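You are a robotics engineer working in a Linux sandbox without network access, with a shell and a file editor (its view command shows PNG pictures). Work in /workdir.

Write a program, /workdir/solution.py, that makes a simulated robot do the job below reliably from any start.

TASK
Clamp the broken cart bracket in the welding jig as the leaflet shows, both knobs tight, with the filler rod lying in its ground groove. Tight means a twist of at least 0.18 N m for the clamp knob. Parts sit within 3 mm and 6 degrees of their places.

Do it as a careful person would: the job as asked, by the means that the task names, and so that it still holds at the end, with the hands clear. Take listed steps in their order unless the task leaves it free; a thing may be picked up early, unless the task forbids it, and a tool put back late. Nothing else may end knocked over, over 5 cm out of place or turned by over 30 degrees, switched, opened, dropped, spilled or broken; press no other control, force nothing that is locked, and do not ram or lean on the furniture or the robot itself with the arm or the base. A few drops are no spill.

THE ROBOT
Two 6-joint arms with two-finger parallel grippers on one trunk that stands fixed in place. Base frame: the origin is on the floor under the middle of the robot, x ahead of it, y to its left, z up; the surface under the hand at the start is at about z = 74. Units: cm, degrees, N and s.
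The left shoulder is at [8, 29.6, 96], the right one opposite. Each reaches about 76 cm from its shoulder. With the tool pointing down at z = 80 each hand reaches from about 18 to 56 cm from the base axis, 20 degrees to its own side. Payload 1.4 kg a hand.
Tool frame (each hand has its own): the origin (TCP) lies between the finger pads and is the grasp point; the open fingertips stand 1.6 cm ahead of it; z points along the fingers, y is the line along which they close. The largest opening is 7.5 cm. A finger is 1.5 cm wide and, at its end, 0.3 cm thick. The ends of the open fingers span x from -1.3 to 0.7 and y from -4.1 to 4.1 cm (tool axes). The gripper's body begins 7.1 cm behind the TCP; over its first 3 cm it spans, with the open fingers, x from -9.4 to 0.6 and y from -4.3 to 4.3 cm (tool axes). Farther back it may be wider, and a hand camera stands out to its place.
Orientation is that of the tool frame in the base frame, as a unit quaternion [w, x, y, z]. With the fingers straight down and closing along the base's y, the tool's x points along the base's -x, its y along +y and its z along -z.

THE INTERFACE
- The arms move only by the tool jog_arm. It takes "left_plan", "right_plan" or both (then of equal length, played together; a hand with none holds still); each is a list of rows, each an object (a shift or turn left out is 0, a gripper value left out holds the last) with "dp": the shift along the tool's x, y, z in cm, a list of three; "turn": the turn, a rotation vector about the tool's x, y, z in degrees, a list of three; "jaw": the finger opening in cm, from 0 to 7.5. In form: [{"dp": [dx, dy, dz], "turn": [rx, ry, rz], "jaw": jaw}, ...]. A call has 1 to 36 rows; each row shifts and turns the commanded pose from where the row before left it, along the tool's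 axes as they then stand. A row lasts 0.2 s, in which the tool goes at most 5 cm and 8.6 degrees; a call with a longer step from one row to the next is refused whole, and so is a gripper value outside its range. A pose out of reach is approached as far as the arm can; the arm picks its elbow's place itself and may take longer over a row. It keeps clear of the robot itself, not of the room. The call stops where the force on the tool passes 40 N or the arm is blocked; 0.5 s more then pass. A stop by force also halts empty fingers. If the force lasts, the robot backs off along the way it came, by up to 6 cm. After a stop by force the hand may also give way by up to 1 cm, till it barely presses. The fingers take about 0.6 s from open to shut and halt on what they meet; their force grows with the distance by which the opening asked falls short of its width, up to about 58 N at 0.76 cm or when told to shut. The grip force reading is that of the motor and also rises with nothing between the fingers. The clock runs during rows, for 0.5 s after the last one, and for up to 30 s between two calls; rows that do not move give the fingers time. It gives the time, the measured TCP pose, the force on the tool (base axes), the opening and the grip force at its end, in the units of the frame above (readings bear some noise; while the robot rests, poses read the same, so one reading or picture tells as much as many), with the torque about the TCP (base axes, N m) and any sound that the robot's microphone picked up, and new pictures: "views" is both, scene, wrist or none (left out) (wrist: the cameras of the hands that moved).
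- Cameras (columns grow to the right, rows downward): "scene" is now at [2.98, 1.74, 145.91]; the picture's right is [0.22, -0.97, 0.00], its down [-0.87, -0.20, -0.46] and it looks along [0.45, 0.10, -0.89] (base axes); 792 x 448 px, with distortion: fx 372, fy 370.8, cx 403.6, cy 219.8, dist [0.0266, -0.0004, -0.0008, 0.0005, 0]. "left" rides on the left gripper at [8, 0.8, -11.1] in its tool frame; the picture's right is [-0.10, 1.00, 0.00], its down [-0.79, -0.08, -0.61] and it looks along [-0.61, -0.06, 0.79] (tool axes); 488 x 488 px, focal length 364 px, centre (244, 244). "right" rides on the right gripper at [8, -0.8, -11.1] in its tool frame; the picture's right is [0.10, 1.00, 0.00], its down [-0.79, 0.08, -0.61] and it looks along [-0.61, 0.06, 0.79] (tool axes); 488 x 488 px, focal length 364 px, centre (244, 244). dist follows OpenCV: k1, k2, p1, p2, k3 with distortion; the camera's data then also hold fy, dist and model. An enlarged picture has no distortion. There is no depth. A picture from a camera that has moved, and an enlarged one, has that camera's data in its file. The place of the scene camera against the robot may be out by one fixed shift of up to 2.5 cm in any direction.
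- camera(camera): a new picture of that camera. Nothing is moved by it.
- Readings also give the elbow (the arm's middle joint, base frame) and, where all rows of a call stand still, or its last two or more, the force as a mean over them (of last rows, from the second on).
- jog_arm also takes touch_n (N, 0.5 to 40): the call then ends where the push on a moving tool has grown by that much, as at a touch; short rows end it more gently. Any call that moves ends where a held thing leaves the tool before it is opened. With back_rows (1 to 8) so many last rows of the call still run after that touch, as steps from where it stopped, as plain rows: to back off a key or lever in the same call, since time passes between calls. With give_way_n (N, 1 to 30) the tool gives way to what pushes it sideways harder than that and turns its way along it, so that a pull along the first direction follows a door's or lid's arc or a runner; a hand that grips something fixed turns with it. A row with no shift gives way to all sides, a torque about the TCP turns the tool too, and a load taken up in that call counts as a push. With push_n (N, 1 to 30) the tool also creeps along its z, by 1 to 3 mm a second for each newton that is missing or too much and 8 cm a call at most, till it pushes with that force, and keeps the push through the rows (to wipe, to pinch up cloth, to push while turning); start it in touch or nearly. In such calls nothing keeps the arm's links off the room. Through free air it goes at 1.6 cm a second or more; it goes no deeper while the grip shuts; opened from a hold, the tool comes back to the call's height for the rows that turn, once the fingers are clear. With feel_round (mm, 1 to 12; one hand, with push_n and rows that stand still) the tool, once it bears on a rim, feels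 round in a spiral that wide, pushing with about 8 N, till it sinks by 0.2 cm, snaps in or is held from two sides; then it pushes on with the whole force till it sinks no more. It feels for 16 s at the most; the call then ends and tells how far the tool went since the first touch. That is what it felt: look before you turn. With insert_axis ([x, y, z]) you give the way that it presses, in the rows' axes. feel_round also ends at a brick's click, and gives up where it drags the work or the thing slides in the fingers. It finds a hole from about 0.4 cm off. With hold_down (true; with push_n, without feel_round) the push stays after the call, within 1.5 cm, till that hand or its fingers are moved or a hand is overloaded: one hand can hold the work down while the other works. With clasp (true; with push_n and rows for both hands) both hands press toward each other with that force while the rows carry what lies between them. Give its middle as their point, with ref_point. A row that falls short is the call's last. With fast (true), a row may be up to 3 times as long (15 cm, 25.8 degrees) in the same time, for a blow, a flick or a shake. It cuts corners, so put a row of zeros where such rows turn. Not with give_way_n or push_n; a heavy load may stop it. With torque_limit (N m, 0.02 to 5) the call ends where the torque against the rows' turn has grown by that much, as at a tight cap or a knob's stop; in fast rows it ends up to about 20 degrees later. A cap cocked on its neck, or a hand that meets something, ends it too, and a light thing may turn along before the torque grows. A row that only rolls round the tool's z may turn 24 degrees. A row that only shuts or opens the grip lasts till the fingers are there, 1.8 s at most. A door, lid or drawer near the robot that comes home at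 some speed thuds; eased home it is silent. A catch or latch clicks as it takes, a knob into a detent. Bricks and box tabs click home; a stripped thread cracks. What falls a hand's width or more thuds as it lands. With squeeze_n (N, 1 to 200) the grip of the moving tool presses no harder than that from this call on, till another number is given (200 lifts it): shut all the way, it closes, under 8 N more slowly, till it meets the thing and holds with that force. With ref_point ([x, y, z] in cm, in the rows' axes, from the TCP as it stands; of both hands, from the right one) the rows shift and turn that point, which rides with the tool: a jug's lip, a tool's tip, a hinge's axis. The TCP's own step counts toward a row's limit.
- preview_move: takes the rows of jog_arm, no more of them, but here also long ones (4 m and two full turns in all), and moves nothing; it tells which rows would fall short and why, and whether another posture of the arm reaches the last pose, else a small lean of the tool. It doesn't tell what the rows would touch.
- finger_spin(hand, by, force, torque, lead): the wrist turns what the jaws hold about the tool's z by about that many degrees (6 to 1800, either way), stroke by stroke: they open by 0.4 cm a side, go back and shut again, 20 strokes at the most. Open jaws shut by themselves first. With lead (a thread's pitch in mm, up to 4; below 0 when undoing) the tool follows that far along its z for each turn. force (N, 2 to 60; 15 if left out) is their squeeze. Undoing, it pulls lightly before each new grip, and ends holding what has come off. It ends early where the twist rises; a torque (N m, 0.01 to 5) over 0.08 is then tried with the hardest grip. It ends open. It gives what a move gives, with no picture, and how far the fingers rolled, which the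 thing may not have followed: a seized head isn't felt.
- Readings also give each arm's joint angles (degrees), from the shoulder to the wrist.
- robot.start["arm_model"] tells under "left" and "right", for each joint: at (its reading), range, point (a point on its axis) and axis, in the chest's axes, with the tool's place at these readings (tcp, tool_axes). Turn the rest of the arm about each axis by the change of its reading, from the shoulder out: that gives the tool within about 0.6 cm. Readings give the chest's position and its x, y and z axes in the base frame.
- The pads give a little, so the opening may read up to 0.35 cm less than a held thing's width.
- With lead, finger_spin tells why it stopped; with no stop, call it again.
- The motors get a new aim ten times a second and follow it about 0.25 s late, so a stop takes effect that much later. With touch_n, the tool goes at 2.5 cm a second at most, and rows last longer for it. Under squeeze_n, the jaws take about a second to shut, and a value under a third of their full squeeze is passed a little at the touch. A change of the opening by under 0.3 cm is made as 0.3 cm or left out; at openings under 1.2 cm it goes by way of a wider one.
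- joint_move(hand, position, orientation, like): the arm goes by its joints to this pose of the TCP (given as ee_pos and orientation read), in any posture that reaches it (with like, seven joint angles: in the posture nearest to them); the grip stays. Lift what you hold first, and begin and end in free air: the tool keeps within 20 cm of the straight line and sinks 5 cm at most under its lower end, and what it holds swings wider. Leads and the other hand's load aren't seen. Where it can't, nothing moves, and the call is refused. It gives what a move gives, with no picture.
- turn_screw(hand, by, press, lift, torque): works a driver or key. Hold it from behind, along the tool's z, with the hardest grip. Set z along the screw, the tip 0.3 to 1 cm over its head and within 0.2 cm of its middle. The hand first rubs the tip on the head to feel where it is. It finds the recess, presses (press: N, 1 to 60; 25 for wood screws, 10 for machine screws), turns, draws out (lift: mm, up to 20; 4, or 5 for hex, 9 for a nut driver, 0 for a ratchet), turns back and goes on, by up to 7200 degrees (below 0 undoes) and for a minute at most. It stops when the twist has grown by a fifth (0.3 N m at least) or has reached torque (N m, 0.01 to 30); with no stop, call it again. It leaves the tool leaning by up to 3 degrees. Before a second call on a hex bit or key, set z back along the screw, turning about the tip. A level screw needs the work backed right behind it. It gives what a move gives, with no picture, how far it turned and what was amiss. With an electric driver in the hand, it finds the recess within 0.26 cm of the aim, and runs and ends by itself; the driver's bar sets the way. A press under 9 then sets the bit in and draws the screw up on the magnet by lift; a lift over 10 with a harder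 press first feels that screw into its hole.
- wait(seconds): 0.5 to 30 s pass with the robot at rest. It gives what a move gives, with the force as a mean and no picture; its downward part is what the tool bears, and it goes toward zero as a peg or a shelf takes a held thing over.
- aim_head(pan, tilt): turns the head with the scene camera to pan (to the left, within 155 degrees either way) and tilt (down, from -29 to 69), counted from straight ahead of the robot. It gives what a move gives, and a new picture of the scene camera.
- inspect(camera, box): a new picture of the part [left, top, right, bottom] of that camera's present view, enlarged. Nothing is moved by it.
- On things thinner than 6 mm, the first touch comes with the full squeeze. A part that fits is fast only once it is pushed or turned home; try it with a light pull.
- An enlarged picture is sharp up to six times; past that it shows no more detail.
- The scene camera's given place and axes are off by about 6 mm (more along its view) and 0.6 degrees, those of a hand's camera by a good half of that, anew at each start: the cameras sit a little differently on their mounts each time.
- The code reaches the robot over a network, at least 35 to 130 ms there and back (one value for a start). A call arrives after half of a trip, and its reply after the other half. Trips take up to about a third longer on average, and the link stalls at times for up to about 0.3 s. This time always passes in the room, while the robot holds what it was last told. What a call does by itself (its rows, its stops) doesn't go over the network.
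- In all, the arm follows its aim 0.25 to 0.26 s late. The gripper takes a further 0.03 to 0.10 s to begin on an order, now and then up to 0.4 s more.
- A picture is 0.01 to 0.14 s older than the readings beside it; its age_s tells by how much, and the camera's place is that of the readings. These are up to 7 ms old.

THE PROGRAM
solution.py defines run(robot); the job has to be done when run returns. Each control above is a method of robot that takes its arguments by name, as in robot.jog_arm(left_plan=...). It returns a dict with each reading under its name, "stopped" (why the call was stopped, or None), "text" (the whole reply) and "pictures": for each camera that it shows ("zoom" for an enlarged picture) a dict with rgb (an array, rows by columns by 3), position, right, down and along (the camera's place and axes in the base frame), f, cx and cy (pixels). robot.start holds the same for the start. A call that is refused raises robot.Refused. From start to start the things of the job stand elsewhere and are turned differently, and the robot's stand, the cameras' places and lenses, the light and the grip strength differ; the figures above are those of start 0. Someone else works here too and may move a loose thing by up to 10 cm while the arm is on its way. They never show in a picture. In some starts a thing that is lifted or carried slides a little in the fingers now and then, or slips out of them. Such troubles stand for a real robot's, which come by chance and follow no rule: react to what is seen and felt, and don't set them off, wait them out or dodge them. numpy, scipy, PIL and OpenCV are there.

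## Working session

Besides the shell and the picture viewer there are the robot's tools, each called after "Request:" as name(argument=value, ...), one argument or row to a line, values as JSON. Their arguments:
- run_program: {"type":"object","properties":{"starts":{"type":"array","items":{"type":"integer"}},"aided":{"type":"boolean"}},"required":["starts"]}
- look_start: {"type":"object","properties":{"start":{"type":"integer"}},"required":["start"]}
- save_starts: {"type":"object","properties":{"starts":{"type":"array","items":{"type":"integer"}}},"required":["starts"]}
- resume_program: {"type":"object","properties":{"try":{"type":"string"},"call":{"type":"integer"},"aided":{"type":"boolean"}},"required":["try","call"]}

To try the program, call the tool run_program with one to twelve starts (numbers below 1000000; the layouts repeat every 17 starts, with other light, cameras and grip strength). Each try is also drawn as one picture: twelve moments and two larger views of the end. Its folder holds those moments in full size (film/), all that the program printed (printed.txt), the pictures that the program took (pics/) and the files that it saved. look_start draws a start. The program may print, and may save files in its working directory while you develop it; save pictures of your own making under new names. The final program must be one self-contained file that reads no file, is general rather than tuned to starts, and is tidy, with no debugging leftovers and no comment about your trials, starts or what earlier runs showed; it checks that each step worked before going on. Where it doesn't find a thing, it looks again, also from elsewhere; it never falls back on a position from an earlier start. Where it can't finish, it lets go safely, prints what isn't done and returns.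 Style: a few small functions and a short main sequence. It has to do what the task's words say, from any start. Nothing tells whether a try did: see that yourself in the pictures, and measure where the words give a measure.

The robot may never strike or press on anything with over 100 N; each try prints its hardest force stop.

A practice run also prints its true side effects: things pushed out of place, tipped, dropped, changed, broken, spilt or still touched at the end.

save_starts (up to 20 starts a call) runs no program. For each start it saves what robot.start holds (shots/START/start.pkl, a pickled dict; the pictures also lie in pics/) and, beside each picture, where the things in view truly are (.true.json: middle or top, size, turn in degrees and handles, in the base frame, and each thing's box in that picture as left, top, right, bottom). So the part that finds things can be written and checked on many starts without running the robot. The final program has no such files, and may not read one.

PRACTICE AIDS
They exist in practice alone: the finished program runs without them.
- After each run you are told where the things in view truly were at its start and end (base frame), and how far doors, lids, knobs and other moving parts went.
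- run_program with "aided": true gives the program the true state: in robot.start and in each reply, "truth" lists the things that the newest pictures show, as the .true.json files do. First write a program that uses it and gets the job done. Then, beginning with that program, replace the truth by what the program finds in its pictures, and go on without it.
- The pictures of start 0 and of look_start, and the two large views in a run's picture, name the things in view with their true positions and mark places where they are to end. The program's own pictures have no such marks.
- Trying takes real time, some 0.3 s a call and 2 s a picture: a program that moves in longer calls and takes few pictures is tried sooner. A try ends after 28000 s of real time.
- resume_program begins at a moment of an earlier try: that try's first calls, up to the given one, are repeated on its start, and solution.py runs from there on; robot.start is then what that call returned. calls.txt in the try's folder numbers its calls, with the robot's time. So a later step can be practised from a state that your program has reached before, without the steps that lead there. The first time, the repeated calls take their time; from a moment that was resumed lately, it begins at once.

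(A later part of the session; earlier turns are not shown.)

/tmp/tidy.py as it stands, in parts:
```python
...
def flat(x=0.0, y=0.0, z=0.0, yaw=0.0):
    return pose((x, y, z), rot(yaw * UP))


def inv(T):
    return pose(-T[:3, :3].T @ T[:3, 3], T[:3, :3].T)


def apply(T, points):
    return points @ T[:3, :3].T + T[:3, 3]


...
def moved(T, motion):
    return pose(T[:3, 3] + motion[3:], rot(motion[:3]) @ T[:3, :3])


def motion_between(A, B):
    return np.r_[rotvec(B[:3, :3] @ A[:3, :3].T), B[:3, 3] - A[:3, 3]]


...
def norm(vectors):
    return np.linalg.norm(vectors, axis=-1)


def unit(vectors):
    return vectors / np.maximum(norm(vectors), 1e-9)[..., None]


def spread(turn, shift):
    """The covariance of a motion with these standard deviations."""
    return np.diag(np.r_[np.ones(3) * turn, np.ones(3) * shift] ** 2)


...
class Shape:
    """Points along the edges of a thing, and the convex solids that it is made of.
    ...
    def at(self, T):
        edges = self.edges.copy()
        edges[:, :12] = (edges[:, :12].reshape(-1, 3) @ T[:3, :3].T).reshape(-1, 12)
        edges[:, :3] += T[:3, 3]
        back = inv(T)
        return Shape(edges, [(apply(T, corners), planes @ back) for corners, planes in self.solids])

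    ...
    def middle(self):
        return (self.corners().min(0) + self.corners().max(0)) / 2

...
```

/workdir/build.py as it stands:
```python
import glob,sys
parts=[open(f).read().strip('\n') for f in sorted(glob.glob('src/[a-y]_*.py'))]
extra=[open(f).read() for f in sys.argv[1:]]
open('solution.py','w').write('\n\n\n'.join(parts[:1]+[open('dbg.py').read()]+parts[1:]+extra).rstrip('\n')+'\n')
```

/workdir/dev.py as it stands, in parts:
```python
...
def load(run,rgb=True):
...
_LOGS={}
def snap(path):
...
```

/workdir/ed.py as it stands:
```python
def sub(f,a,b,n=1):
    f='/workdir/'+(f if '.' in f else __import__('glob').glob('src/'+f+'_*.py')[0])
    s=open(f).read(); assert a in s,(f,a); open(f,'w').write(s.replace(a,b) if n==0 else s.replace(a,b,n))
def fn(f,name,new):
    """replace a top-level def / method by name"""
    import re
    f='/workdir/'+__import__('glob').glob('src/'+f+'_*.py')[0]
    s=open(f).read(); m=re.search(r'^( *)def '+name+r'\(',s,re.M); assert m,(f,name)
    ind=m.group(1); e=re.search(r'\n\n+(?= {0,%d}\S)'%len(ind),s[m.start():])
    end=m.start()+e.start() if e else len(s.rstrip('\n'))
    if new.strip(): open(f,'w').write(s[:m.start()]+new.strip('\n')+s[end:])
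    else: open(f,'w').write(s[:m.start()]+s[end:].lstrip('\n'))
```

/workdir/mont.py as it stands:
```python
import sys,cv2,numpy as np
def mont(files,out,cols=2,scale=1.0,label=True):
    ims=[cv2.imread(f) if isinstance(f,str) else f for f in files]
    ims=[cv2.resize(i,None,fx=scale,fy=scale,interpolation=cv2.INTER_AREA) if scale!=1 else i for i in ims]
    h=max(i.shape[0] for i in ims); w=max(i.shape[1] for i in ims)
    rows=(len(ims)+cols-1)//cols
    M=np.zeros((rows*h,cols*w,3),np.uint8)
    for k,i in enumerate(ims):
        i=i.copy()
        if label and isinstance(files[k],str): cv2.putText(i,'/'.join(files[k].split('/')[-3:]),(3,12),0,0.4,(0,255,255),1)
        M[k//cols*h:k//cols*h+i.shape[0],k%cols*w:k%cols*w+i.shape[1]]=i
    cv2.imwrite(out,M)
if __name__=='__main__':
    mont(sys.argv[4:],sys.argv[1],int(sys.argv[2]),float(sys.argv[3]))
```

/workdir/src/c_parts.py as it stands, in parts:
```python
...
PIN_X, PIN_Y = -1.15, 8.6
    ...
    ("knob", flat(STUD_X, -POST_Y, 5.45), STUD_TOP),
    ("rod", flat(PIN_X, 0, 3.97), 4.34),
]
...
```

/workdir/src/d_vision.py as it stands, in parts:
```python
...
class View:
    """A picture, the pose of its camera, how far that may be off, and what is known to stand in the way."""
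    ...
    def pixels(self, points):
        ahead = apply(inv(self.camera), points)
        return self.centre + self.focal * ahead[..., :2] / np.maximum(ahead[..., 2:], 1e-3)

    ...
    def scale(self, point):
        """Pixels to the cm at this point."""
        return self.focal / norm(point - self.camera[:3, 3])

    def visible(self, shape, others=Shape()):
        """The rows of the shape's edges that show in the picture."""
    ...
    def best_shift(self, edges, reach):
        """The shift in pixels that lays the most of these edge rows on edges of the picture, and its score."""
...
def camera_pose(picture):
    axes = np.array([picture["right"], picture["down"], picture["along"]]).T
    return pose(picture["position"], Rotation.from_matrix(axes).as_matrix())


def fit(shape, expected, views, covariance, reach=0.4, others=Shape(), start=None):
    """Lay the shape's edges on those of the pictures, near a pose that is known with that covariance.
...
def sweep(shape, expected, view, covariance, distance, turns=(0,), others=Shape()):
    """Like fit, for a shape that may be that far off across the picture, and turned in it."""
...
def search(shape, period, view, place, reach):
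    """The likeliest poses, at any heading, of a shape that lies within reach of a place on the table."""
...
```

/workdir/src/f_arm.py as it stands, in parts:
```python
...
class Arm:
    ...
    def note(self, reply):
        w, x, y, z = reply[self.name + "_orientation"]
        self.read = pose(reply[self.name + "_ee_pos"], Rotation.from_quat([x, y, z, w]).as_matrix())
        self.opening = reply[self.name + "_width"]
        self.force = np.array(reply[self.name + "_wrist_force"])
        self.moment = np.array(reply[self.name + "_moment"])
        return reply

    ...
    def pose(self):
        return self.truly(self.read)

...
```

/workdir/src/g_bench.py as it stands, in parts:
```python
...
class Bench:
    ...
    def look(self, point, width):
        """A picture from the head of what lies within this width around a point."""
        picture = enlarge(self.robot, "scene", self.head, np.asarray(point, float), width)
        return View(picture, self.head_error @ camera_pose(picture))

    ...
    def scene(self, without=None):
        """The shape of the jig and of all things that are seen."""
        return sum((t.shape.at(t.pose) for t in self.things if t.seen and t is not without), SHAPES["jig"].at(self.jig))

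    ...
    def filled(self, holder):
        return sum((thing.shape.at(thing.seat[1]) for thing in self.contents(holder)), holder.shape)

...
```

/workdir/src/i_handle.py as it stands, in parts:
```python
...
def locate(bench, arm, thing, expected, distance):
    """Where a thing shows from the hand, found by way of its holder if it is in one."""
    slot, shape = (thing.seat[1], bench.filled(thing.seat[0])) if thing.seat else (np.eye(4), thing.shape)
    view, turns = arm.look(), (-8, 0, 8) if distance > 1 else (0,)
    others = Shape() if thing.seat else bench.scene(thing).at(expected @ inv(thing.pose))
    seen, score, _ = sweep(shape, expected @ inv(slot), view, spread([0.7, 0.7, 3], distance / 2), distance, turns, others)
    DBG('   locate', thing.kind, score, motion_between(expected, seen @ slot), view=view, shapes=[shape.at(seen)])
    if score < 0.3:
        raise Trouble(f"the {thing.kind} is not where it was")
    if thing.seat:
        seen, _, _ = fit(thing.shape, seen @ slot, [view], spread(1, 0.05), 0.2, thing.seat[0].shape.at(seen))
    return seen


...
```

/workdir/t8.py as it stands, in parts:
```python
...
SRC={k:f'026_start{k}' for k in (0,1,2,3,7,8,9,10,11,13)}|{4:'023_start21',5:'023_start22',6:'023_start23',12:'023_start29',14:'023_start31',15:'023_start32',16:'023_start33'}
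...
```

View /workdir/v/a.jpg

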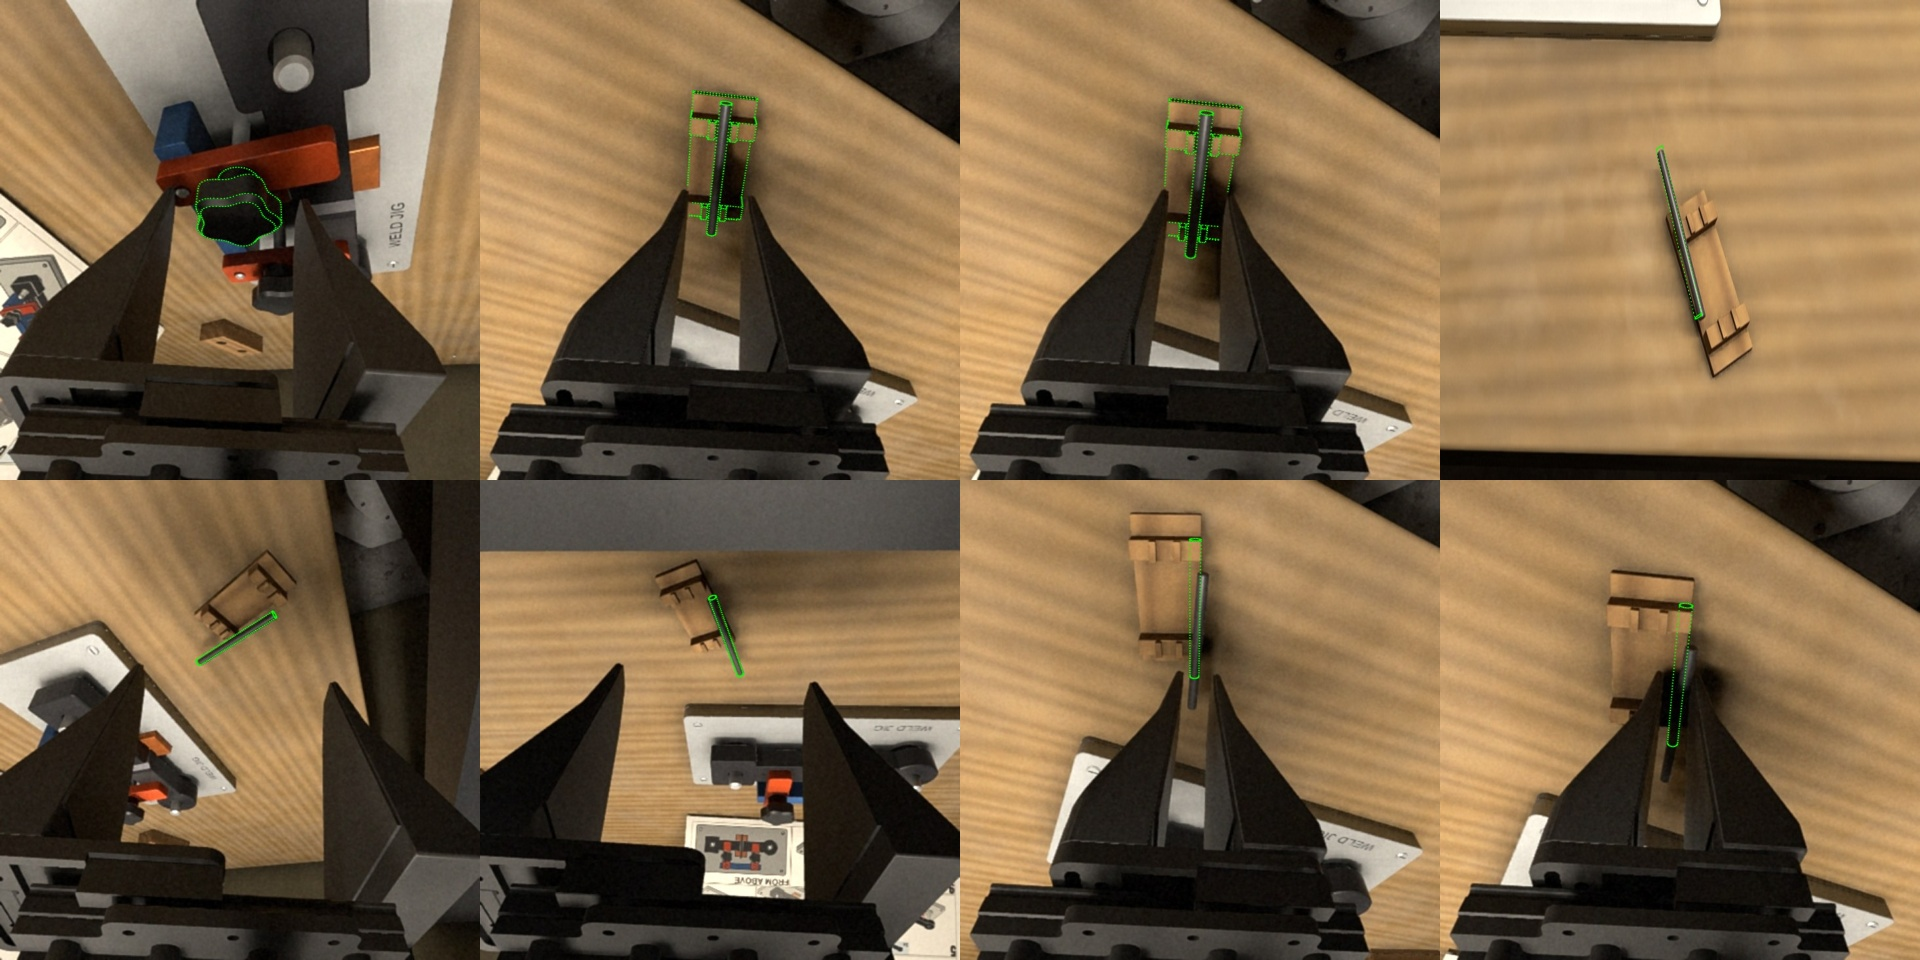

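```bash
cd /workdir; cat > t33.py <<'E'
from dev import *
import dev,re,sys
def sweep2(shape, expected, view, covariance, distance, turns=(0,), others=Shape()):
    place, sight = expected[:3, 3], unit(expected[:3, 3] - view.camera[:3, 3])
    depth, starts = apply(inv(view.camera), place)[2], [expected]
    for turn in turns:
        T = moved(expected, np.r_[turn * sight, 0, 0, 0])
        edges = view.visible(shape.at(T), others)
        if len(edges):
            shift, _ = view.best_shift(edges, int(distance * view.scale(place)))
            starts.append(pose(view.camera[:3, :2] @ shift * depth / view.focal) @ T)
    return [fit(shape, expected, [view], covariance, 0.3 + distance / 10, others, T) for T in starts]
out=[]
for run in sys.argv[2:]:
  for f in sorted(glob.glob(f'runs/{run}/snap_*plan*')):
    r=f.split('/')[1]; n=int(os.path.basename(f).split('_')[1])
    lines=[(int(l[1:].split()[0]),l) for l in open(f'runs/{r}/dbg.txt') if l[0]=='[' and l[1].isdigit()]
    lines=[(k,l) for k,l in lines if k>=n-1]
    i=[j for j,(k,l) in enumerate(lines) if ' STEP' in l]
    if not i or any('examined' in l or 'TROUBLE' in l for k,l in lines[:i[0]] if k>n) or 'push' in lines[i[0]][1]: continue
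    st=lines[i[0]][1]; loc=[(k,l) for k,l in lines[i[0]:i[0]+5] if ' locate' in l]
    if not loc: continue
    b,kind,goal,entry=snap(f); L=dev._LOGS[r]
    arm=b.arms[' right ' in st]; p=np.array(re.search(r'(?:left|right) [\d.]+ \[(.*?)\]',st).group(1).split(),float)[:3]
    t=min((t for t in b.things if t.kind==kind and t.seen and not t.placed),key=lambda t:norm(apply(t.pose,t.shape.middle())-p))
    k=loc[0][0]; j=max(j for j in range(k) if L[j][0]=='jog_arm'); arm.note(L[j][2]); b.robot.n=k
    view=arm.look(); e=t.pose
    slot, shape = (t.seat[1], b.filled(t.seat[0])) if t.seat else (np.eye(4), t.shape)
    others = Shape() if t.seat else b.scene(t)
    res=[]
    for sz in (1.25,0.3):
        fits=sweep2(shape,e@inv(slot),view,spread([.7,.7,3],[1.25,1.25,sz]),2.5,(-8,0,8),others)
        res.append([(s,motion_between(e@inv(slot),T)) for T,s,_ in fits])
    out.append((r,k,kind,res))
  dev._LOGS.clear()
pickle.dump(out,open(f'v/loc{sys.argv[1]}.pkl','wb'))
E
(python3 t33.py 0 031_start{4,5,6,9} 030_start{4,6,7,9} & python3 t33.py 1 031_start{11,12,15,16} 030_start{12,14,15,16}; wait) 2>&1 | tail; python3 - <<'E'
import pickle,numpy as np
np.set_printoptions(precision=2,suppress=True,linewidth=200)
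out=pickle.load(open('/workdir/v/loc0.pkl','rb'))+pickle.load(open('/workdir/v/loc1.pkl','rb')); print(len(out))
sig=np.array([.7,.7,3,1.25,1.25,.3]); d=[]
for r,k,kind,(old,new) in out:
    a=max(old,key=lambda p:p[0]); b=max(new,key=lambda p:p[0]-0.01*((p[1]/sig)**2).sum())
    d.append(b[1]-a[1])
    if abs(a[1]-b[1])[3:].max()>0.15 or abs(a[1][5])>0.7: print(r,k,kind,'%.2f %.2f'%(a[0],b[0]),a[1],b[1])
print(np.percentile(abs(np.array(d)),[50,90],axis=0))
E
```

```text
297
031_start4 392 square 0.76 0.71 [-1.36 -1.47 -0.43 -0.17 -0.33 -0.16] [-0.03  0.22 -0.14 -0.07 -0.37 -0.43]
031_start5 212 heel 0.17 0.06 [-0.17  0.06 -1.43 -1.59  0.03 -2.59] [ 0.23 -0.08  0.2  -0.14 -0.25  0.14]
031_start5 225 heel 0.72 0.68 [-1.01  1.38  0.51 -0.45 -0.7   0.37] [-0.23 -0.29  0.09 -0.29 -0.15  0.06]
031_start5 259 heel 0.68 0.62 [-0.89  1.34  0.43 -0.39 -0.57  0.4 ] [ 0.44 -0.41 -0.13 -0.26  0.1  -0.01]
031_start5 606 knob 0.79 0.75 [-0.82  0.26  1.74 -0.39 -0.35 -2.74] [ 0.89 -0.48  1.46 -0.17 -0.11 -0.19]
031_start5 677 knob 0.51 0.50 [-1.42 -1.24 -0.59 -0.21  0.17  0.28] [-0.96 -0.7  -0.79 -0.37  0.35  0.38]
030_start4 357 square 0.71 0.68 [-0.78 -2.15 -0.37 -0.13 -0.25 -0.11] [-0.32 -0.07 -0.38 -0.   -0.29 -0.38]
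030_start4 421 square 0.73 0.68 [-0.82 -2.05 -0.5  -0.19 -0.18 -0.15] [-0.39 -0.   -0.5  -0.08 -0.21 -0.42]
030_start6 602 knob 0.47 0.47 [ 1.17 -0.27  2.73 -0.13  1.14  0.76] [ 1.09 -0.24  2.79 -0.13  1.12  0.75]
031_start15 683 rod 0.67 0.52 [-0.01  0.03  5.28 -0.98 -0.49 -1.37] [ 0.   -0.03 -0.55 -0.01 -0.08  0.04]
030_start14 233 pin 0.50 0.49 [-2.93 -0.32  4.7  -0.08 -0.49  0.33] [-0.59  0.28 -0.56  0.36 -0.38 -0.36]
030_start15 53 block 0.15 0.02 [ 0.   -0.02  3.72 -1.67  0.4   2.7 ] [ 0.08 -0.06  0.38 -0.09 -0.15 -0.17]
[[0.01 0.01 0.   0.   0.   0.  ]
 [0.08 0.08 0.05 0.02 0.03 0.04]]
```

```bash
cd /workdir; python3 - <<'E'
import pickle,numpy as np
np.set_printoptions(precision=2,suppress=True,linewidth=200)
out=pickle.load(open('/workdir/v/loc0.pkl','rb'))+pickle.load(open('/workdir/v/loc1.pkl','rb')); print(len(out))
sig=np.array([.7,.7,3,1.25,1.25,.3])
for w in (0,0.15):
  print(w)
  for r,k,kind,(old,new) in out:
    a=max(old,key=lambda p:p[0]); b=max(new,key=lambda p:p[0]-w*max(0,abs(p[1]/sig)[3:].max()-3))
    if abs(a[1]-b[1])[3:].max()>0.15 or abs(a[1][5])>0.7: print(r,k,kind,'%.2f %.2f'%(a[0],b[0]),a[1],b[1])
E
```

```text
297
0
031_start5 212 heel 0.17 0.16 [-0.17  0.06 -1.43 -1.59  0.03 -2.59] [-0.26  0.46 -1.17 -1.75 -2.07 -1.03]
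031_start5 606 knob 0.79 0.75 [-0.82  0.26  1.74 -0.39 -0.35 -2.74] [ 0.89 -0.48  1.46 -0.17 -0.11 -0.19]
030_start4 452 square 0.77 0.76 [-0.56  0.06 -0.93 -0.15 -0.27 -0.31] [-0.52 -1.6  -0.59 -0.23 -0.22 -0.1 ]
030_start6 602 knob 0.47 0.47 [ 1.17 -0.27  2.73 -0.13  1.14  0.76] [ 1.09 -0.24  2.79 -0.13  1.12  0.75]
031_start15 683 rod 0.67 0.53 [-0.01  0.03  5.28 -0.98 -0.49 -1.37] [ 0.   -0.01  5.55 -1.21 -0.56 -0.08]
030_start14 233 pin 0.50 0.49 [-2.93 -0.32  4.7  -0.08 -0.49  0.33] [-0.59  0.28 -0.56  0.36 -0.38 -0.36]
030_start15 53 block 0.15 0.14 [ 0.   -0.02  3.72 -1.67  0.4   2.7 ] [-0.3  -0.04  4.2  -2.13 -0.38  1.94]
0.15
031_start5 212 heel 0.17 0.16 [-0.17  0.06 -1.43 -1.59  0.03 -2.59] [-0.26  0.46 -1.17 -1.75 -2.07 -1.03]
031_start5 606 knob 0.79 0.75 [-0.82  0.26  1.74 -0.39 -0.35 -2.74] [ 0.89 -0.48  1.46 -0.17 -0.11 -0.19]
030_start4 452 square 0.77 0.76 [-0.56  0.06 -0.93 -0.15 -0.27 -0.31] [-0.52 -1.6  -0.59 -0.23 -0.22 -0.1 ]
030_start6 602 knob 0.47 0.47 [ 1.17 -0.27  2.73 -0.13  1.14  0.76] [ 1.09 -0.24  2.79 -0.13  1.12  0.75]
031_start15 683 rod 0.67 0.53 [-0.01  0.03  5.28 -0.98 -0.49 -1.37] [ 0.   -0.01  5.55 -1.21 -0.56 -0.08]
030_start14 233 pin 0.50 0.49 [-2.93 -0.32  4.7  -0.08 -0.49  0.33] [-0.59  0.28 -0.56  0.36 -0.38 -0.36]
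030_start15 53 block 0.15 0.10 [ 0.   -0.02  3.72 -1.67  0.4   2.7 ] [-0.09 -0.    0.57 -2.01 -1.69  0.98]
```

```bash
cd /workdir; python3 - <<'E'
from ed import *
sub('i','''    seen, score, _ = sweep(shape, expected @ inv(slot), view, spread([0.7, 0.7, 3], distance / 2), distance, turns, others)
''','''    covariance = spread([0.7, 0.7, 3], [distance / 2, distance / 2, 0.3])
    seen, score, _ = sweep(shape, expected @ inv(slot), view, covariance, distance, turns, others)
''')
import glob,re,numpy as np
np.set_printoptions(precision=2,suppress=True,linewidth=200)
rows={}
for f in sorted(glob.glob('runs/02[6-9]_*/dbg.txt')+glob.glob('runs/03*/dbg.txt')):
    for l in open(f):
        m=re.search(r'SEATED (\w+) ([\d.]+) \[(.*?)\]',l)
        if m: rows.setdefault(m.group(1),[]).append((f.split('/')[1],float(m.group(2)),np.array(m.group(3).split(),float)))
for k,v in rows.items():
    a=np.array([x[2] for x in v]); print(k,len(v),'score min %.2f'%min(x[1] for x in v),'mean',a.mean(0),'sd',a.std(0),'max dist %.2f'%np.linalg.norm(a[:,3:],axis=1).max())
for x in rows['rod']: print(x[0],x[1],x[2])
E
awk '/STEP rod/{f=1} f' runs/031_start9/dbg.txt | tail -22 | cut -c1-200;  awk '/STEP rod/{f=1} f' runs/031_start15/dbg.txt | tail -18 | cut -c1-200
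```

```text
block 40 score min 0.88 mean [ 0.19  0.1   0.03 -0.01 -0.01  0.1 ] sd [0.07 0.03 0.26 0.04 0.04 0.01] max dist 0.13
pin 76 score min 0.70 mean [-0.02 -0.11  0.03  0.02 -0.02  0.1 ] sd [0.29 0.16 0.29 0.02 0.03 0.01] max dist 0.15
heel 37 score min 0.55 mean [-0.21 -0.61 -0.08  0.04 -0.01 -0.12] sd [0.52 0.7  0.65 0.07 0.06 0.09] max dist 0.39
round 37 score min 0.64 mean [-0.22  1.2  -0.49  0.04 -0.01  0.11] sd [0.16 0.43 0.5  0.05 0.06 0.02] max dist 0.19
square 37 score min 0.53 mean [0.17 0.48 0.17 0.05 0.03 0.07] sd [0.17 0.93 0.35 0.06 0.07 0.03] max dist 0.17
strap 73 score min 0.72 mean [-0.07 -0.52 -0.14  0.04 -0.    0.01] sd [0.78 0.16 0.39 0.02 0.03 0.02] max dist 0.10
rod 30 score min 0.66 mean [ 0.11 -0.51 -0.09 -0.07  0.    0.09] sd [0.51 0.27 0.27 0.1  0.03 0.04] max dist 0.27
026_start0 0.76 [ 0.22 -0.65  0.12 -0.16 -0.    0.07]
026_start10 0.75 [ 0.16 -0.12  0.21  0.12  0.03  0.04]
026_start11 0.72 [ 0.66 -0.51  0.18  0.18  0.01  0.07]
026_start2 0.71 [-0.14 -0.38  0.02  0.01 -0.    0.1 ]
026_start6 0.68 [-0.66  0.04 -0.32 -0.12  0.06  0.13]
026_start7 0.77 [ 0.08 -0.85 -0.14 -0.08  0.01  0.04]
026_start8 0.76 [ 0.04 -0.79 -0.68 -0.03 -0.01  0.06]
026_start9 0.71 [-0.73 -0.95 -0.28 -0.09 -0.01  0.1 ]
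028_start1 0.74 [ 0.43 -0.71  0.02 -0.08 -0.    0.14]
028_start2 0.73 [-0.19 -0.6  -0.06  0.09 -0.    0.04]
028_start20 0.7 [ 0.59 -0.11 -0.66 -0.06  0.05  0.14]
028_start22 0.73 [ 1.1  -0.34 -0.06 -0.08 -0.    0.03]
028_start29 0.71 [-0.32 -0.44  0.1  -0.04  0.03  0.09]
028_start3 0.77 [ 0.56 -0.57 -0.26  0.02 -0.02  0.14]
028_start30 0.66 [-0.57 -0.11  0.28 -0.14  0.03  0.12]
028_start31 0.73 [ 0.82 -0.81 -0.09 -0.11 -0.03  0.12]
028_start33 0.76 [ 0.42 -1.09 -0.23  0.03 -0.01  0.07]
028_start39 0.74 [ 0.72 -0.22  0.05 -0.14  0.    0.07]
030_start14 0.67 [ 0.39 -0.59 -0.04 -0.08 -0.04  0.11]
030_start15 0.8 [-0.55 -0.62 -0.67 -0.05  0.02  0.13]
030_start4 0.75 [ 0.35 -0.26 -0.23 -0.23  0.04  0.14]
030_start7 0.78 [-0.07 -0.67 -0.16 -0.13 -0.01  0.13]
031_start11 0.74 [ 0.66 -0.36  0.24  0.03 -0.    0.04]
031_start12 0.76 [-0.04 -0.72 -0.13 -0.14 -0.04  0.13]
031_start15 0.8 [-0.75 -0.77 -0.17 -0.24  0.01  0.02]
031_start16 0.76 [ 0.07 -0.25  0.31 -0.11 -0.05  0.1 ]
031_start4 0.72 [-0.03 -0.24 -0.11 -0.05  0.03  0.1 ]
031_start5 0.72 [ 0.9  -0.55 -0.19 -0.02  0.    0.01]
031_start6 0.75 [-0.44 -0.4   0.39 -0.05  0.    0.12]
031_start9 0.76 [-0.47 -0.71 -0.1  -0.23 -0.01  0.14]
[953 1586s]    travel right [ 37.84 -28.91  87.35 -39.28  15.     0.  ] hits 0 3 cruise 87.35
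[956 1589s]    travel right [ 22. -32. 107.  25.  36.  -0.] hits 0 3 cruise 107.00
[958 1592s]    examined rod [ 42.75 -32.75  75.  ] 0.90 [ 40.44 -33.02  75.52] [-0.02 -0.02  1.  ] -0.19 8 d145 d146 d147
[960 1593s] STEP rod right 0.01 [ 40.01 -33.31  77.47  33.41  20.     0.  ] [42.07 -7.53 80.2   0.37 20.    0.  ] twist 0.00 [ 0.52 -0.    1.78] 2.30
[960 1594s]    travel right [ 40.01 -33.31  80.92  33.41  20.     0.  ] hits 0 3 cruise 80.92
[963 1596s]    locate rod 0.50 [ 0.09 -0.15 -0.47  0.26  0.26 -0.3 ] d148
[965 1598s]    locate rod 0.56 [ 0.06 -0.01  0.14 -0.07 -0.05  0.11] d149
[967 1599s]    gripped 0.36 0.50 0.50 [ 0.24  0.02  0.04  0.02 -0.06  0.03] [-0.4 -0.2  0. ]
[968 1601s]    travel right [33.07 -7.53 82.66  0.37 20.02 -0.  ] hits 0 3 cruise 84.62
[972 1606s]    measure 0.70 slid [0.27 0.26 0.59 0.02 0.   0.  ] hand [-0.04  0.6   0.09 -0.01  0.18  0.05] d150 d151
[972 1606s]       miss [ 0.15 -0.9   0.43  8.84 -0.2  -2.47] 8.85
[974 1609s]       miss [-0.14  1.02  0.02  0.13  0.12  0.27] 0.18
[976 1612s]       miss [-0.15  0.56  0.21 -0.1  -0.01  0.13] 0.11
[978 1613s]       miss [ 0.19  0.22 -0.02 -0.08  0.03  0.07] 0.08
[980 1615s]       miss [ 0.2  -0.17 -0.08  0.04  0.03  0.05] 0.05
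[981 1617s]       sink 0.52 [-0.15  0.13  0.21 -0.09 -0.   -0.28] [-0.6 -0.3  4.2] [0.02 0.09 0.01]
[982 1617s]       at [-0.23  0.29  0.15 -0.08 -0.06  0.11]
[983 1619s]       sink 0.13 [-0.02  0.    0.11 -0.04  0.07 -0.05] [-1.7 -0.7  5.8] [-0.01  0.02  0.02]
[984 1620s]       down [-0.24  0.3   0.13 -0.08 -0.06  0.02]
[986 1625s]    travel right [ 22. -32. 107.  25.  36.  -0.] hits 0 3 cruise 107.00
[991 1630s] SEATED rod 0.76 [-0.47 -0.71 -0.1  -0.23 -0.01  0.14] d152 d153 d154
[991 1630s] spent {'camera': (167, 105), 'jog_arm': (488, 909), 'aim_head': (1, 1), 'inspect': (141, 120), 'preview_move': (194, 95)}
[688 1000s]    gripped 0.38 0.50 0.50 [-0.6  -2.41  0.19 -1.07  0.21  0.21] [ 0.8 -0.2 32. ]
[689 1002s]    travel right [33.72 -8.55 82.79 -0.84 -2.41 -0.  ] hits 0 3 cruise 82.79
[693 1007s]    measure 0.53 slid [ 0.   -1.26 -1.22 -0.8  -0.24 -0.88] hand [-0.53 -0.02 -0.3   0.15  0.12 -0.08] d110 d111
[693 1007s]       miss [-0.15  1.37 -1.2   7.99  0.02 -3.04] 8.03
[695 1010s]       miss [-0.23  0.03 -0.45  0.36 -0.3   0.15] 0.48
[697 1014s]       miss [-0.53 -0.59 -0.15  0.34 -0.25  0.15] 0.43
[699 1017s]       miss [-0.43 -0.8  -0.05  0.23 -0.04  0.05] 0.24
[701 1020s]       miss [-0.03 -0.59 -0.11  0.23 -0.05  0.04] 0.24
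[703 1024s]       miss [ 0.05 -0.7   0.12  0.24 -0.05  0.04] 0.24
[705 1027s]       miss [-0.04 -0.55  0.16  0.23 -0.04  0.04] 0.24
[707 1031s]       miss [-0.06 -0.49  0.17  0.22 -0.03  0.03] 0.23
[710 1038s]       sink 0.55 [ 0.12  0.23 -0.01 -0.04 -0.02 -0.11] [-2.3  1.1  8.1] [0.04 0.   0.04]
[711 1039s]       at [ 0.17  0.77  0.15 -0.22 -0.02  0.35]
[712 1042s]       sink 0.37 [ 0.12  0.11 -0.01 -0.01  0.   -0.08] [-1.5  0.4 11.1] [ 0.04 -0.04  0.02]
[713 1043s]       down [ 0.37  0.77  0.13 -0.23 -0.02  0.25]
[715 1048s]    travel right [ 22. -32. 107.  25.  36.  -0.] hits 0 3 cruise 107.00
[720 1054s] SEATED rod 0.80 [-0.75 -0.77 -0.17 -0.24  0.01  0.02] d112 d113 d114
[720 1054s] spent {'camera': (135, 84), 'jog_arm': (381, 689), 'aim_head': (1, 2), 'inspect': (104, 77), 'preview_move': (99, 37)}
```

```bash
cd /workdir; python3 - <<'E'
import glob,re,numpy as np
np.set_printoptions(precision=2,suppress=True,linewidth=200)
A=[]
for f in sorted(glob.glob('runs/02[6-9]_*/dbg.txt')+glob.glob('runs/03*/dbg.txt')):
    for l in open(f):
        v=re.findall(r'\[([-\d. e]+?)\]',l)
        if 'STEP' in l and 'push' not in l: step=l.split()[3:5]; end=np.array(v[1].split(),float); n=0
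        if ' miss ' in l: miss=np.array(v[0].split(),float); n+=1
        if ' at ' in l and 'stop' not in l and 'short' not in l: at=np.array(v[0].split(),float)
        if ' down [' in l: down=np.array(v[0].split(),float)
        if 'SEATED rod' in l:
            s=np.array(v[0].split(),float); print(f.split('/')[1].ljust(12),step[1][0],end[3:5],n,'miss %.2f at %.2f down %.2f (z %.2f) seated %.2f  diff %.2f'%(-miss[3],at[3],down[3],down[5],s[3],s[3]-down[3])); A.append((-miss[3],at[3],down[3],s[3],s[3]-down[3]))
print(np.mean(A,0),np.std(A,0))
E
```

```text
026_start0   r [-0.18 20.  ] 3 miss -0.01 at -0.03 down -0.03 (z 0.03) seated -0.16  diff -0.13
026_start10  r [ 0.08 15.  ] 6 miss 0.04 at 0.16 down 0.16 (z -0.00) seated 0.12  diff -0.04
026_start11  r [ 0.09 25.  ] 3 miss 0.05 at 0.14 down 0.14 (z -0.19) seated 0.18  diff 0.04
026_start2   r [ 0.2 20. ] 4 miss -0.04 at 0.08 down 0.08 (z -0.04) seated 0.01  diff -0.07
026_start6   r [-0.44  5.  ] 3 miss 0.00 at -0.03 down -0.03 (z 0.02) seated -0.12  diff -0.09
026_start7   r [-0.1 20. ] 4 miss 0.00 at -0.00 down -0.00 (z -0.20) seated -0.08  diff -0.08
026_start8   r [ 0.11 25.  ] 5 miss -0.01 at 0.01 down 0.01 (z -0.05) seated -0.03  diff -0.04
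026_start9   r [ 0.37 20.  ] 3 miss -0.02 at 0.02 down 0.02 (z 0.07) seated -0.09  diff -0.11
028_start1   l [-0.22 25.  ] 5 miss 0.01 at -0.02 down -0.02 (z -0.07) seated -0.08  diff -0.06
028_start2   r [ 0.2 20. ] 2 miss -0.01 at 0.09 down 0.11 (z 0.01) seated 0.09  diff -0.02
028_start20  r [-0.17  5.  ] 3 miss 0.05 at 0.04 down 0.04 (z 0.05) seated -0.06  diff -0.10
028_start22  l [-0.08  5.  ] 3 miss -0.01 at -0.07 down -0.07 (z -0.08) seated -0.08  diff -0.01
028_start29  r [-0.19  5.  ] 6 miss 0.05 at 0.03 down 0.03 (z 0.05) seated -0.04  diff -0.07
028_start3   r [0.27 5.  ] 5 miss 0.01 at 0.08 down 0.08 (z -0.09) seated 0.02  diff -0.06
028_start30  r [ 0.13 35.  ] 5 miss -0.04 at -0.08 down -0.07 (z -0.09) seated -0.14  diff -0.07
028_start31  r [ 0.07 20.  ] 5 miss 0.04 at 0.01 down 0.01 (z -0.03) seated -0.11  diff -0.12
028_start33  r [ 0.5 20. ] 6 miss 0.05 at 0.12 down 0.12 (z -0.02) seated 0.03  diff -0.09
028_start39  l [-0.19  5.  ] 4 miss 0.02 at -0.01 down -0.01 (z -0.02) seated -0.14  diff -0.13
030_start14  r [-0.31 20.  ] 3 miss 0.03 at 0.02 down 0.02 (z -0.07) seated -0.08  diff -0.10
030_start15  r [-0.85 10.  ] 4 miss 0.05 at 0.05 down 0.02 (z -0.18) seated -0.05  diff -0.07
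030_start4   r [-0.64 15.  ] 4 miss -0.03 at -0.11 down -0.11 (z -0.05) seated -0.23  diff -0.12
030_start7   r [-0.1 20. ] 5 miss 0.06 at -0.04 down -0.04 (z -0.21) seated -0.13  diff -0.09
031_start11  r [ 0.08 25.  ] 4 miss 0.06 at -0.02 down -0.02 (z -0.13) seated 0.03  diff 0.05
031_start12  l [ 0.08 20.  ] 4 miss -0.00 at 0.00 down -0.02 (z -0.28) seated -0.14  diff -0.12
031_start15  r [-0.84 -0.  ] 8 miss -0.22 at -0.22 down -0.23 (z 0.25) seated -0.24  diff -0.01
031_start16  r [-0.1 20. ] 3 miss 0.04 at 0.02 down 0.02 (z -0.06) seated -0.11  diff -0.13
031_start4   r [-0.64  5.  ] 3 miss -0.02 at -0.00 down -0.01 (z -0.13) seated -0.05  diff -0.04
031_start5   l [-0.18  5.  ] 3 miss -0.01 at 0.03 down 0.03 (z -0.16) seated -0.02  diff -0.05
031_start6   r [-0.44  5.  ] 4 miss 0.07 at 0.05 down 0.05 (z -0.10) seated -0.05  diff -0.10
031_start9   r [ 0.37 20.  ] 5 miss -0.04 at -0.08 down -0.08 (z 0.02) seated -0.23  diff -0.15
[ 0.01  0.01  0.01 -0.07 -0.07] [0.05 0.08 0.08 0.1  0.05]
```

```bash
cd /workdir; ls start0 start0/pics shots | head -60; python3 -c "
import json,glob
f=glob.glob('shots/*/pics/*scene*.true.json')[0]; print(f); d=json.load(open(f)); print(type(d)); print(json.dumps(d)[:1500])"
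```

```text
shots:
0
1
10
11
12
13
14
15
16
2
3
30
4
47
5
6
64
7
8
81
9
98

start0:
pics

start0/pics:
000_left.json
000_left.png
000_right.json
000_right.png
000_scene.json
000_scene.png
shots/3/pics/000_scene.true.json
<class 'dict'>
{"time_s": 0.0, "things": [{"name": "backing block", "centre": [28.0, 4.4, 75.0], "size": [3.2, 6.0, 2.0], "yaw": -136.0, "tilt": 0, "foot_top_z": [74.0, 76.0], "box": [396, 221, 421, 244]}, {"name": "heel bar", "centre": [56.5, -40.3, 75.4], "size": [12.0, 1.6, 2.8], "yaw": 148.0, "tilt": 0, "foot_top_z": [74.0, 76.8], "box": [555, 161, 574, 182]}, {"name": "locating pin", "centre": [52.2, 13.6, 77.2], "size": [1.2, 1.2, 5.4], "yaw": -98.0, "tilt": 0, "foot_top_z": [74.5, 79.9], "box": [387, 144, 392, 155]}, {"name": "locating pin", "centre": [51.6, 9.2, 77.2], "size": [1.2, 1.2, 5.4], "yaw": -98.0, "tilt": 0, "foot_top_z": [74.5, 79.9], "box": [402, 148, 406, 158]}, {"name": "round bracket half", "centre": [43.4, 25.3, 75.0], "size": [10.8, 4.6, 2.0], "yaw": 110.0, "tilt": 0, "foot_top_z": [74.0, 76.0], "box": [327, 165, 365, 184]}, {"name": "square bracket half", "centre": [41.1, -31.0, 75.0], "size": [10.9, 4.8, 2.0], "yaw": -55.0, "tilt": 0, "foot_top_z": [74.0, 76.0], "box": [519, 192, 562, 221]}, {"name": "clamp strap", "centre": [31.8, 26.8, 74.5], "size": [2.2, 7.7, 1.0], "yaw": -150.0, "tilt": 0, "foot_top_z": [74.0, 75.0], "box": [319, 201, 347, 217]}, {"name": "clamp strap", "centre": [35.5, 2.0, 74.5], "size": [2.2, 7.7, 1.0], "yaw": -175.0, "tilt": 0, "foot_top_z": [74.0, 75.0], "box": [407, 204, 434, 215]}, {"name": "filler rod", "centre": [30.4, -16.0, 75.6], "size": [0.5, 7.0, 0.5], "yaw": -84.0, "tilt": 0, "foot_top_z": [75.4, 75.9]}, {"name": "clamp knob", 
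```

View /workdir/start0/pics/000_scene.png

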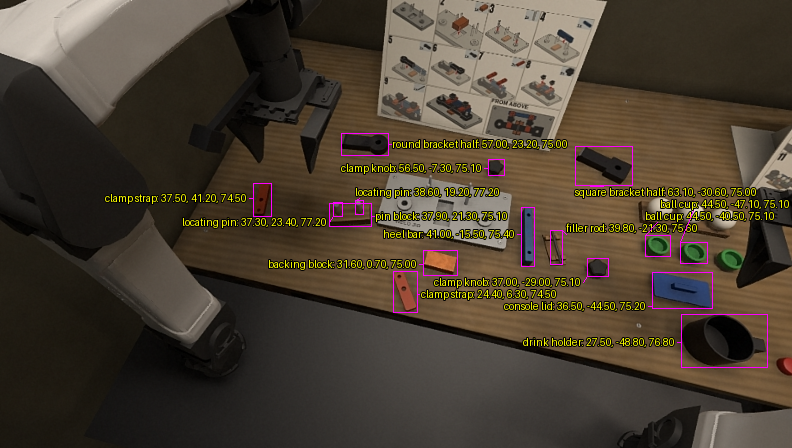

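```bash
cd /workdir; ls runs | head -12; ls runs/001_start0/pics runs/002_start0/pics 2>/dev/null | grep png; ls v | head -40
```

```text
002_start0
003_start0
004_start0
004_start13
005_start0
006_start0
007_start1
007_start10
007_start14
007_start15
007_start2
007_start3
000_left.png
000_right.png
000_scene.png
001_scene.png
002_scene.png
003_zoom.png
004_scene.png
005_zoom.png
006_zoom.png
007_zoom.png
008_zoom.png
009_zoom.png
004_start0.pkl
004_start13.pkl
007_start1.pkl
007_start10.pkl
007_start14.pkl
007_start15.pkl
007_start2.pkl
007_start3.pkl
007_start5.pkl
007_start6.pkl
007_start8.pkl
007_start9.pkl
a.jpg
a.png
b.png
ba
c.png
d.png
ex0.pkl
ex1.pkl
loc0.pkl
loc1.pkl
o0.txt
o1.txt
```

View /workdir/runs/002_start0/pics/003_zoom.png

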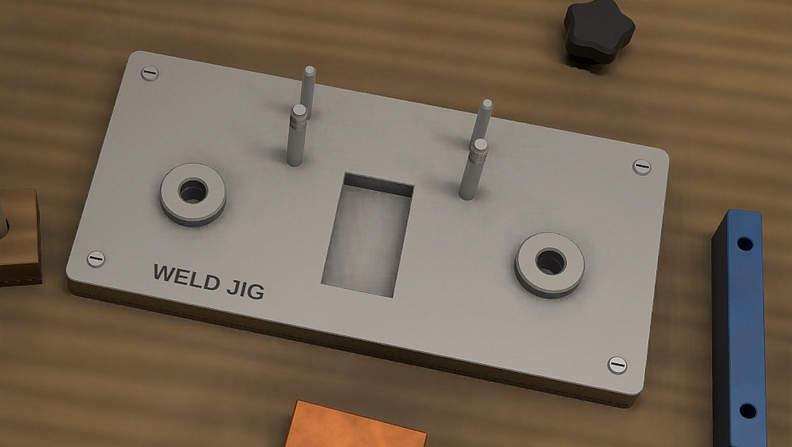

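```bash
cd /workdir; python3 mont.py v/a.png 3 0.6 runs/002_start0/pics/00{5,6,7,8,9}_zoom.png; ls runs/003_start0/pics | grep png | head -20
```

```text
000_left.png
000_right.png
000_scene.png
001_scene.png
002_zoom.png
003_zoom.png
004_zoom.png
005_zoom.png
006_zoom.png
007_zoom.png
008_scene.png
009_zoom.png
010_zoom.png
011_zoom.png
012_zoom.png
013_zoom.png
014_zoom.png
015_zoom.png
016_zoom.png
017_zoom.png
```

View /workdir/v/a.png

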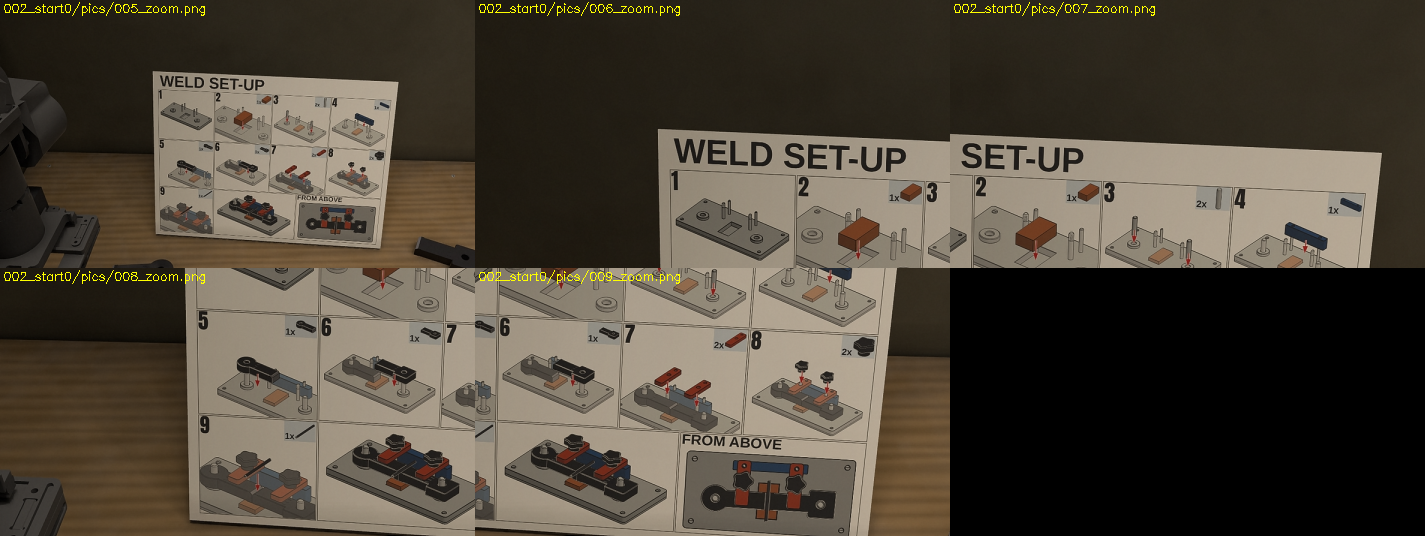

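```bash
cd /workdir; cat > t34.py <<'E'
from t8 import *
ims=[]
for k in sorted(SRC):
    r=SRC[k]; L=load(r,False)
    b=snap(sorted(glob.glob(f'runs/{r}/snap_*plan*'))[0])[0]
    p=b.jig[:3,3]+(17,-6,4)
    best=None
    for e in L[:60]:
        if e[0]=='inspect' and e[1]['camera']=='scene':
            pic=e[2]['pictures']['zoom']; pic['rgb']=cv2.imread(pic['file'])[:,:,::-1].copy(); v=View(pic,b.head_error@camera_pose(pic))
            m=abs(v.pixels(p)/v.size-0.5).max()
            if best is None or m<best[0]: best=(m,v)
    v=best[1]; s=v.scale(p)
    im=cv2.getRectSubPix(np.clip(v.image[:,:,::-1]*1.3,0,255).astype(np.uint8),(int(34*s),int(17*s)),tuple(map(float,v.pixels(p))))
    im=cv2.resize(im,(400,200),interpolation=cv2.INTER_CUBIC); cv2.putText(im,str(k),(3,18),0,.6,(0,255,255),2); ims.append(im)
    import dev; dev._LOGS.clear()
mont(ims,'v/a.jpg',4)
E
python3 t34.py
```

```text
(no output)
```

View /workdir/v/a.jpg

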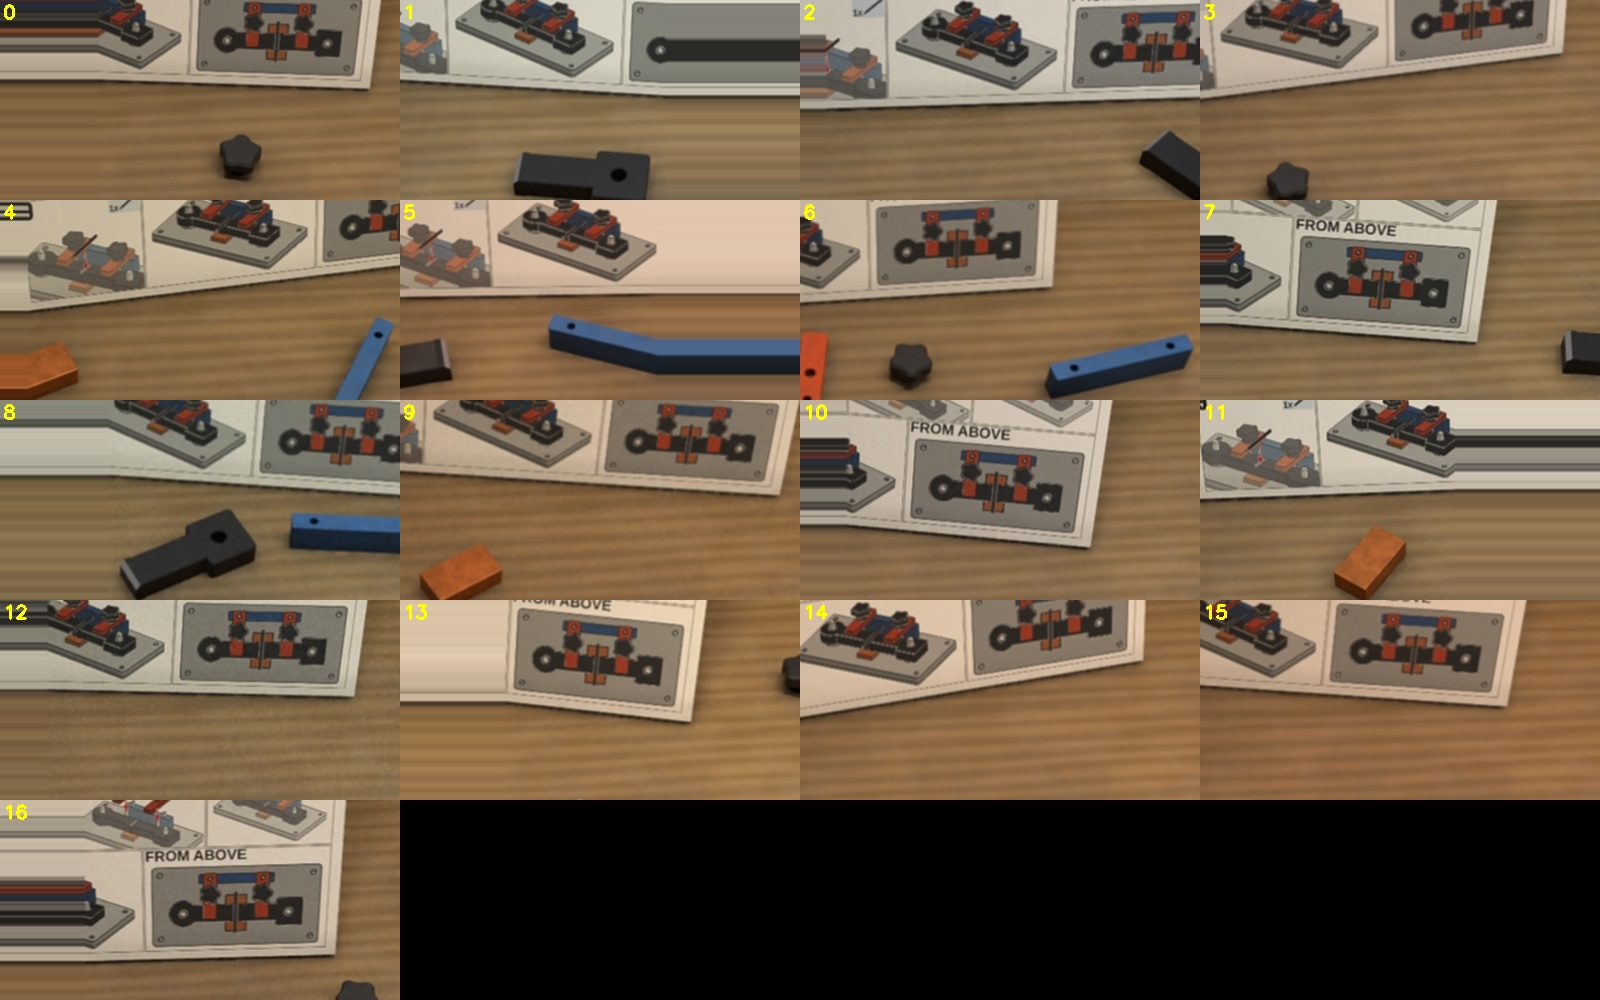

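```bash
cd /workdir; python3 - <<'E'
from ed import *
sub('c','("rod", flat(PIN_X, 0, 3.97), 4.34)','("rod", flat(-1.1, 0, 3.97), 4.34)')
E
python3 build.py; rm -rf old/src_run032; cp -r src old/src_run032; df -h . | tail -1
```

```text
/dev/vda        252G   14G   68G  18% /
```

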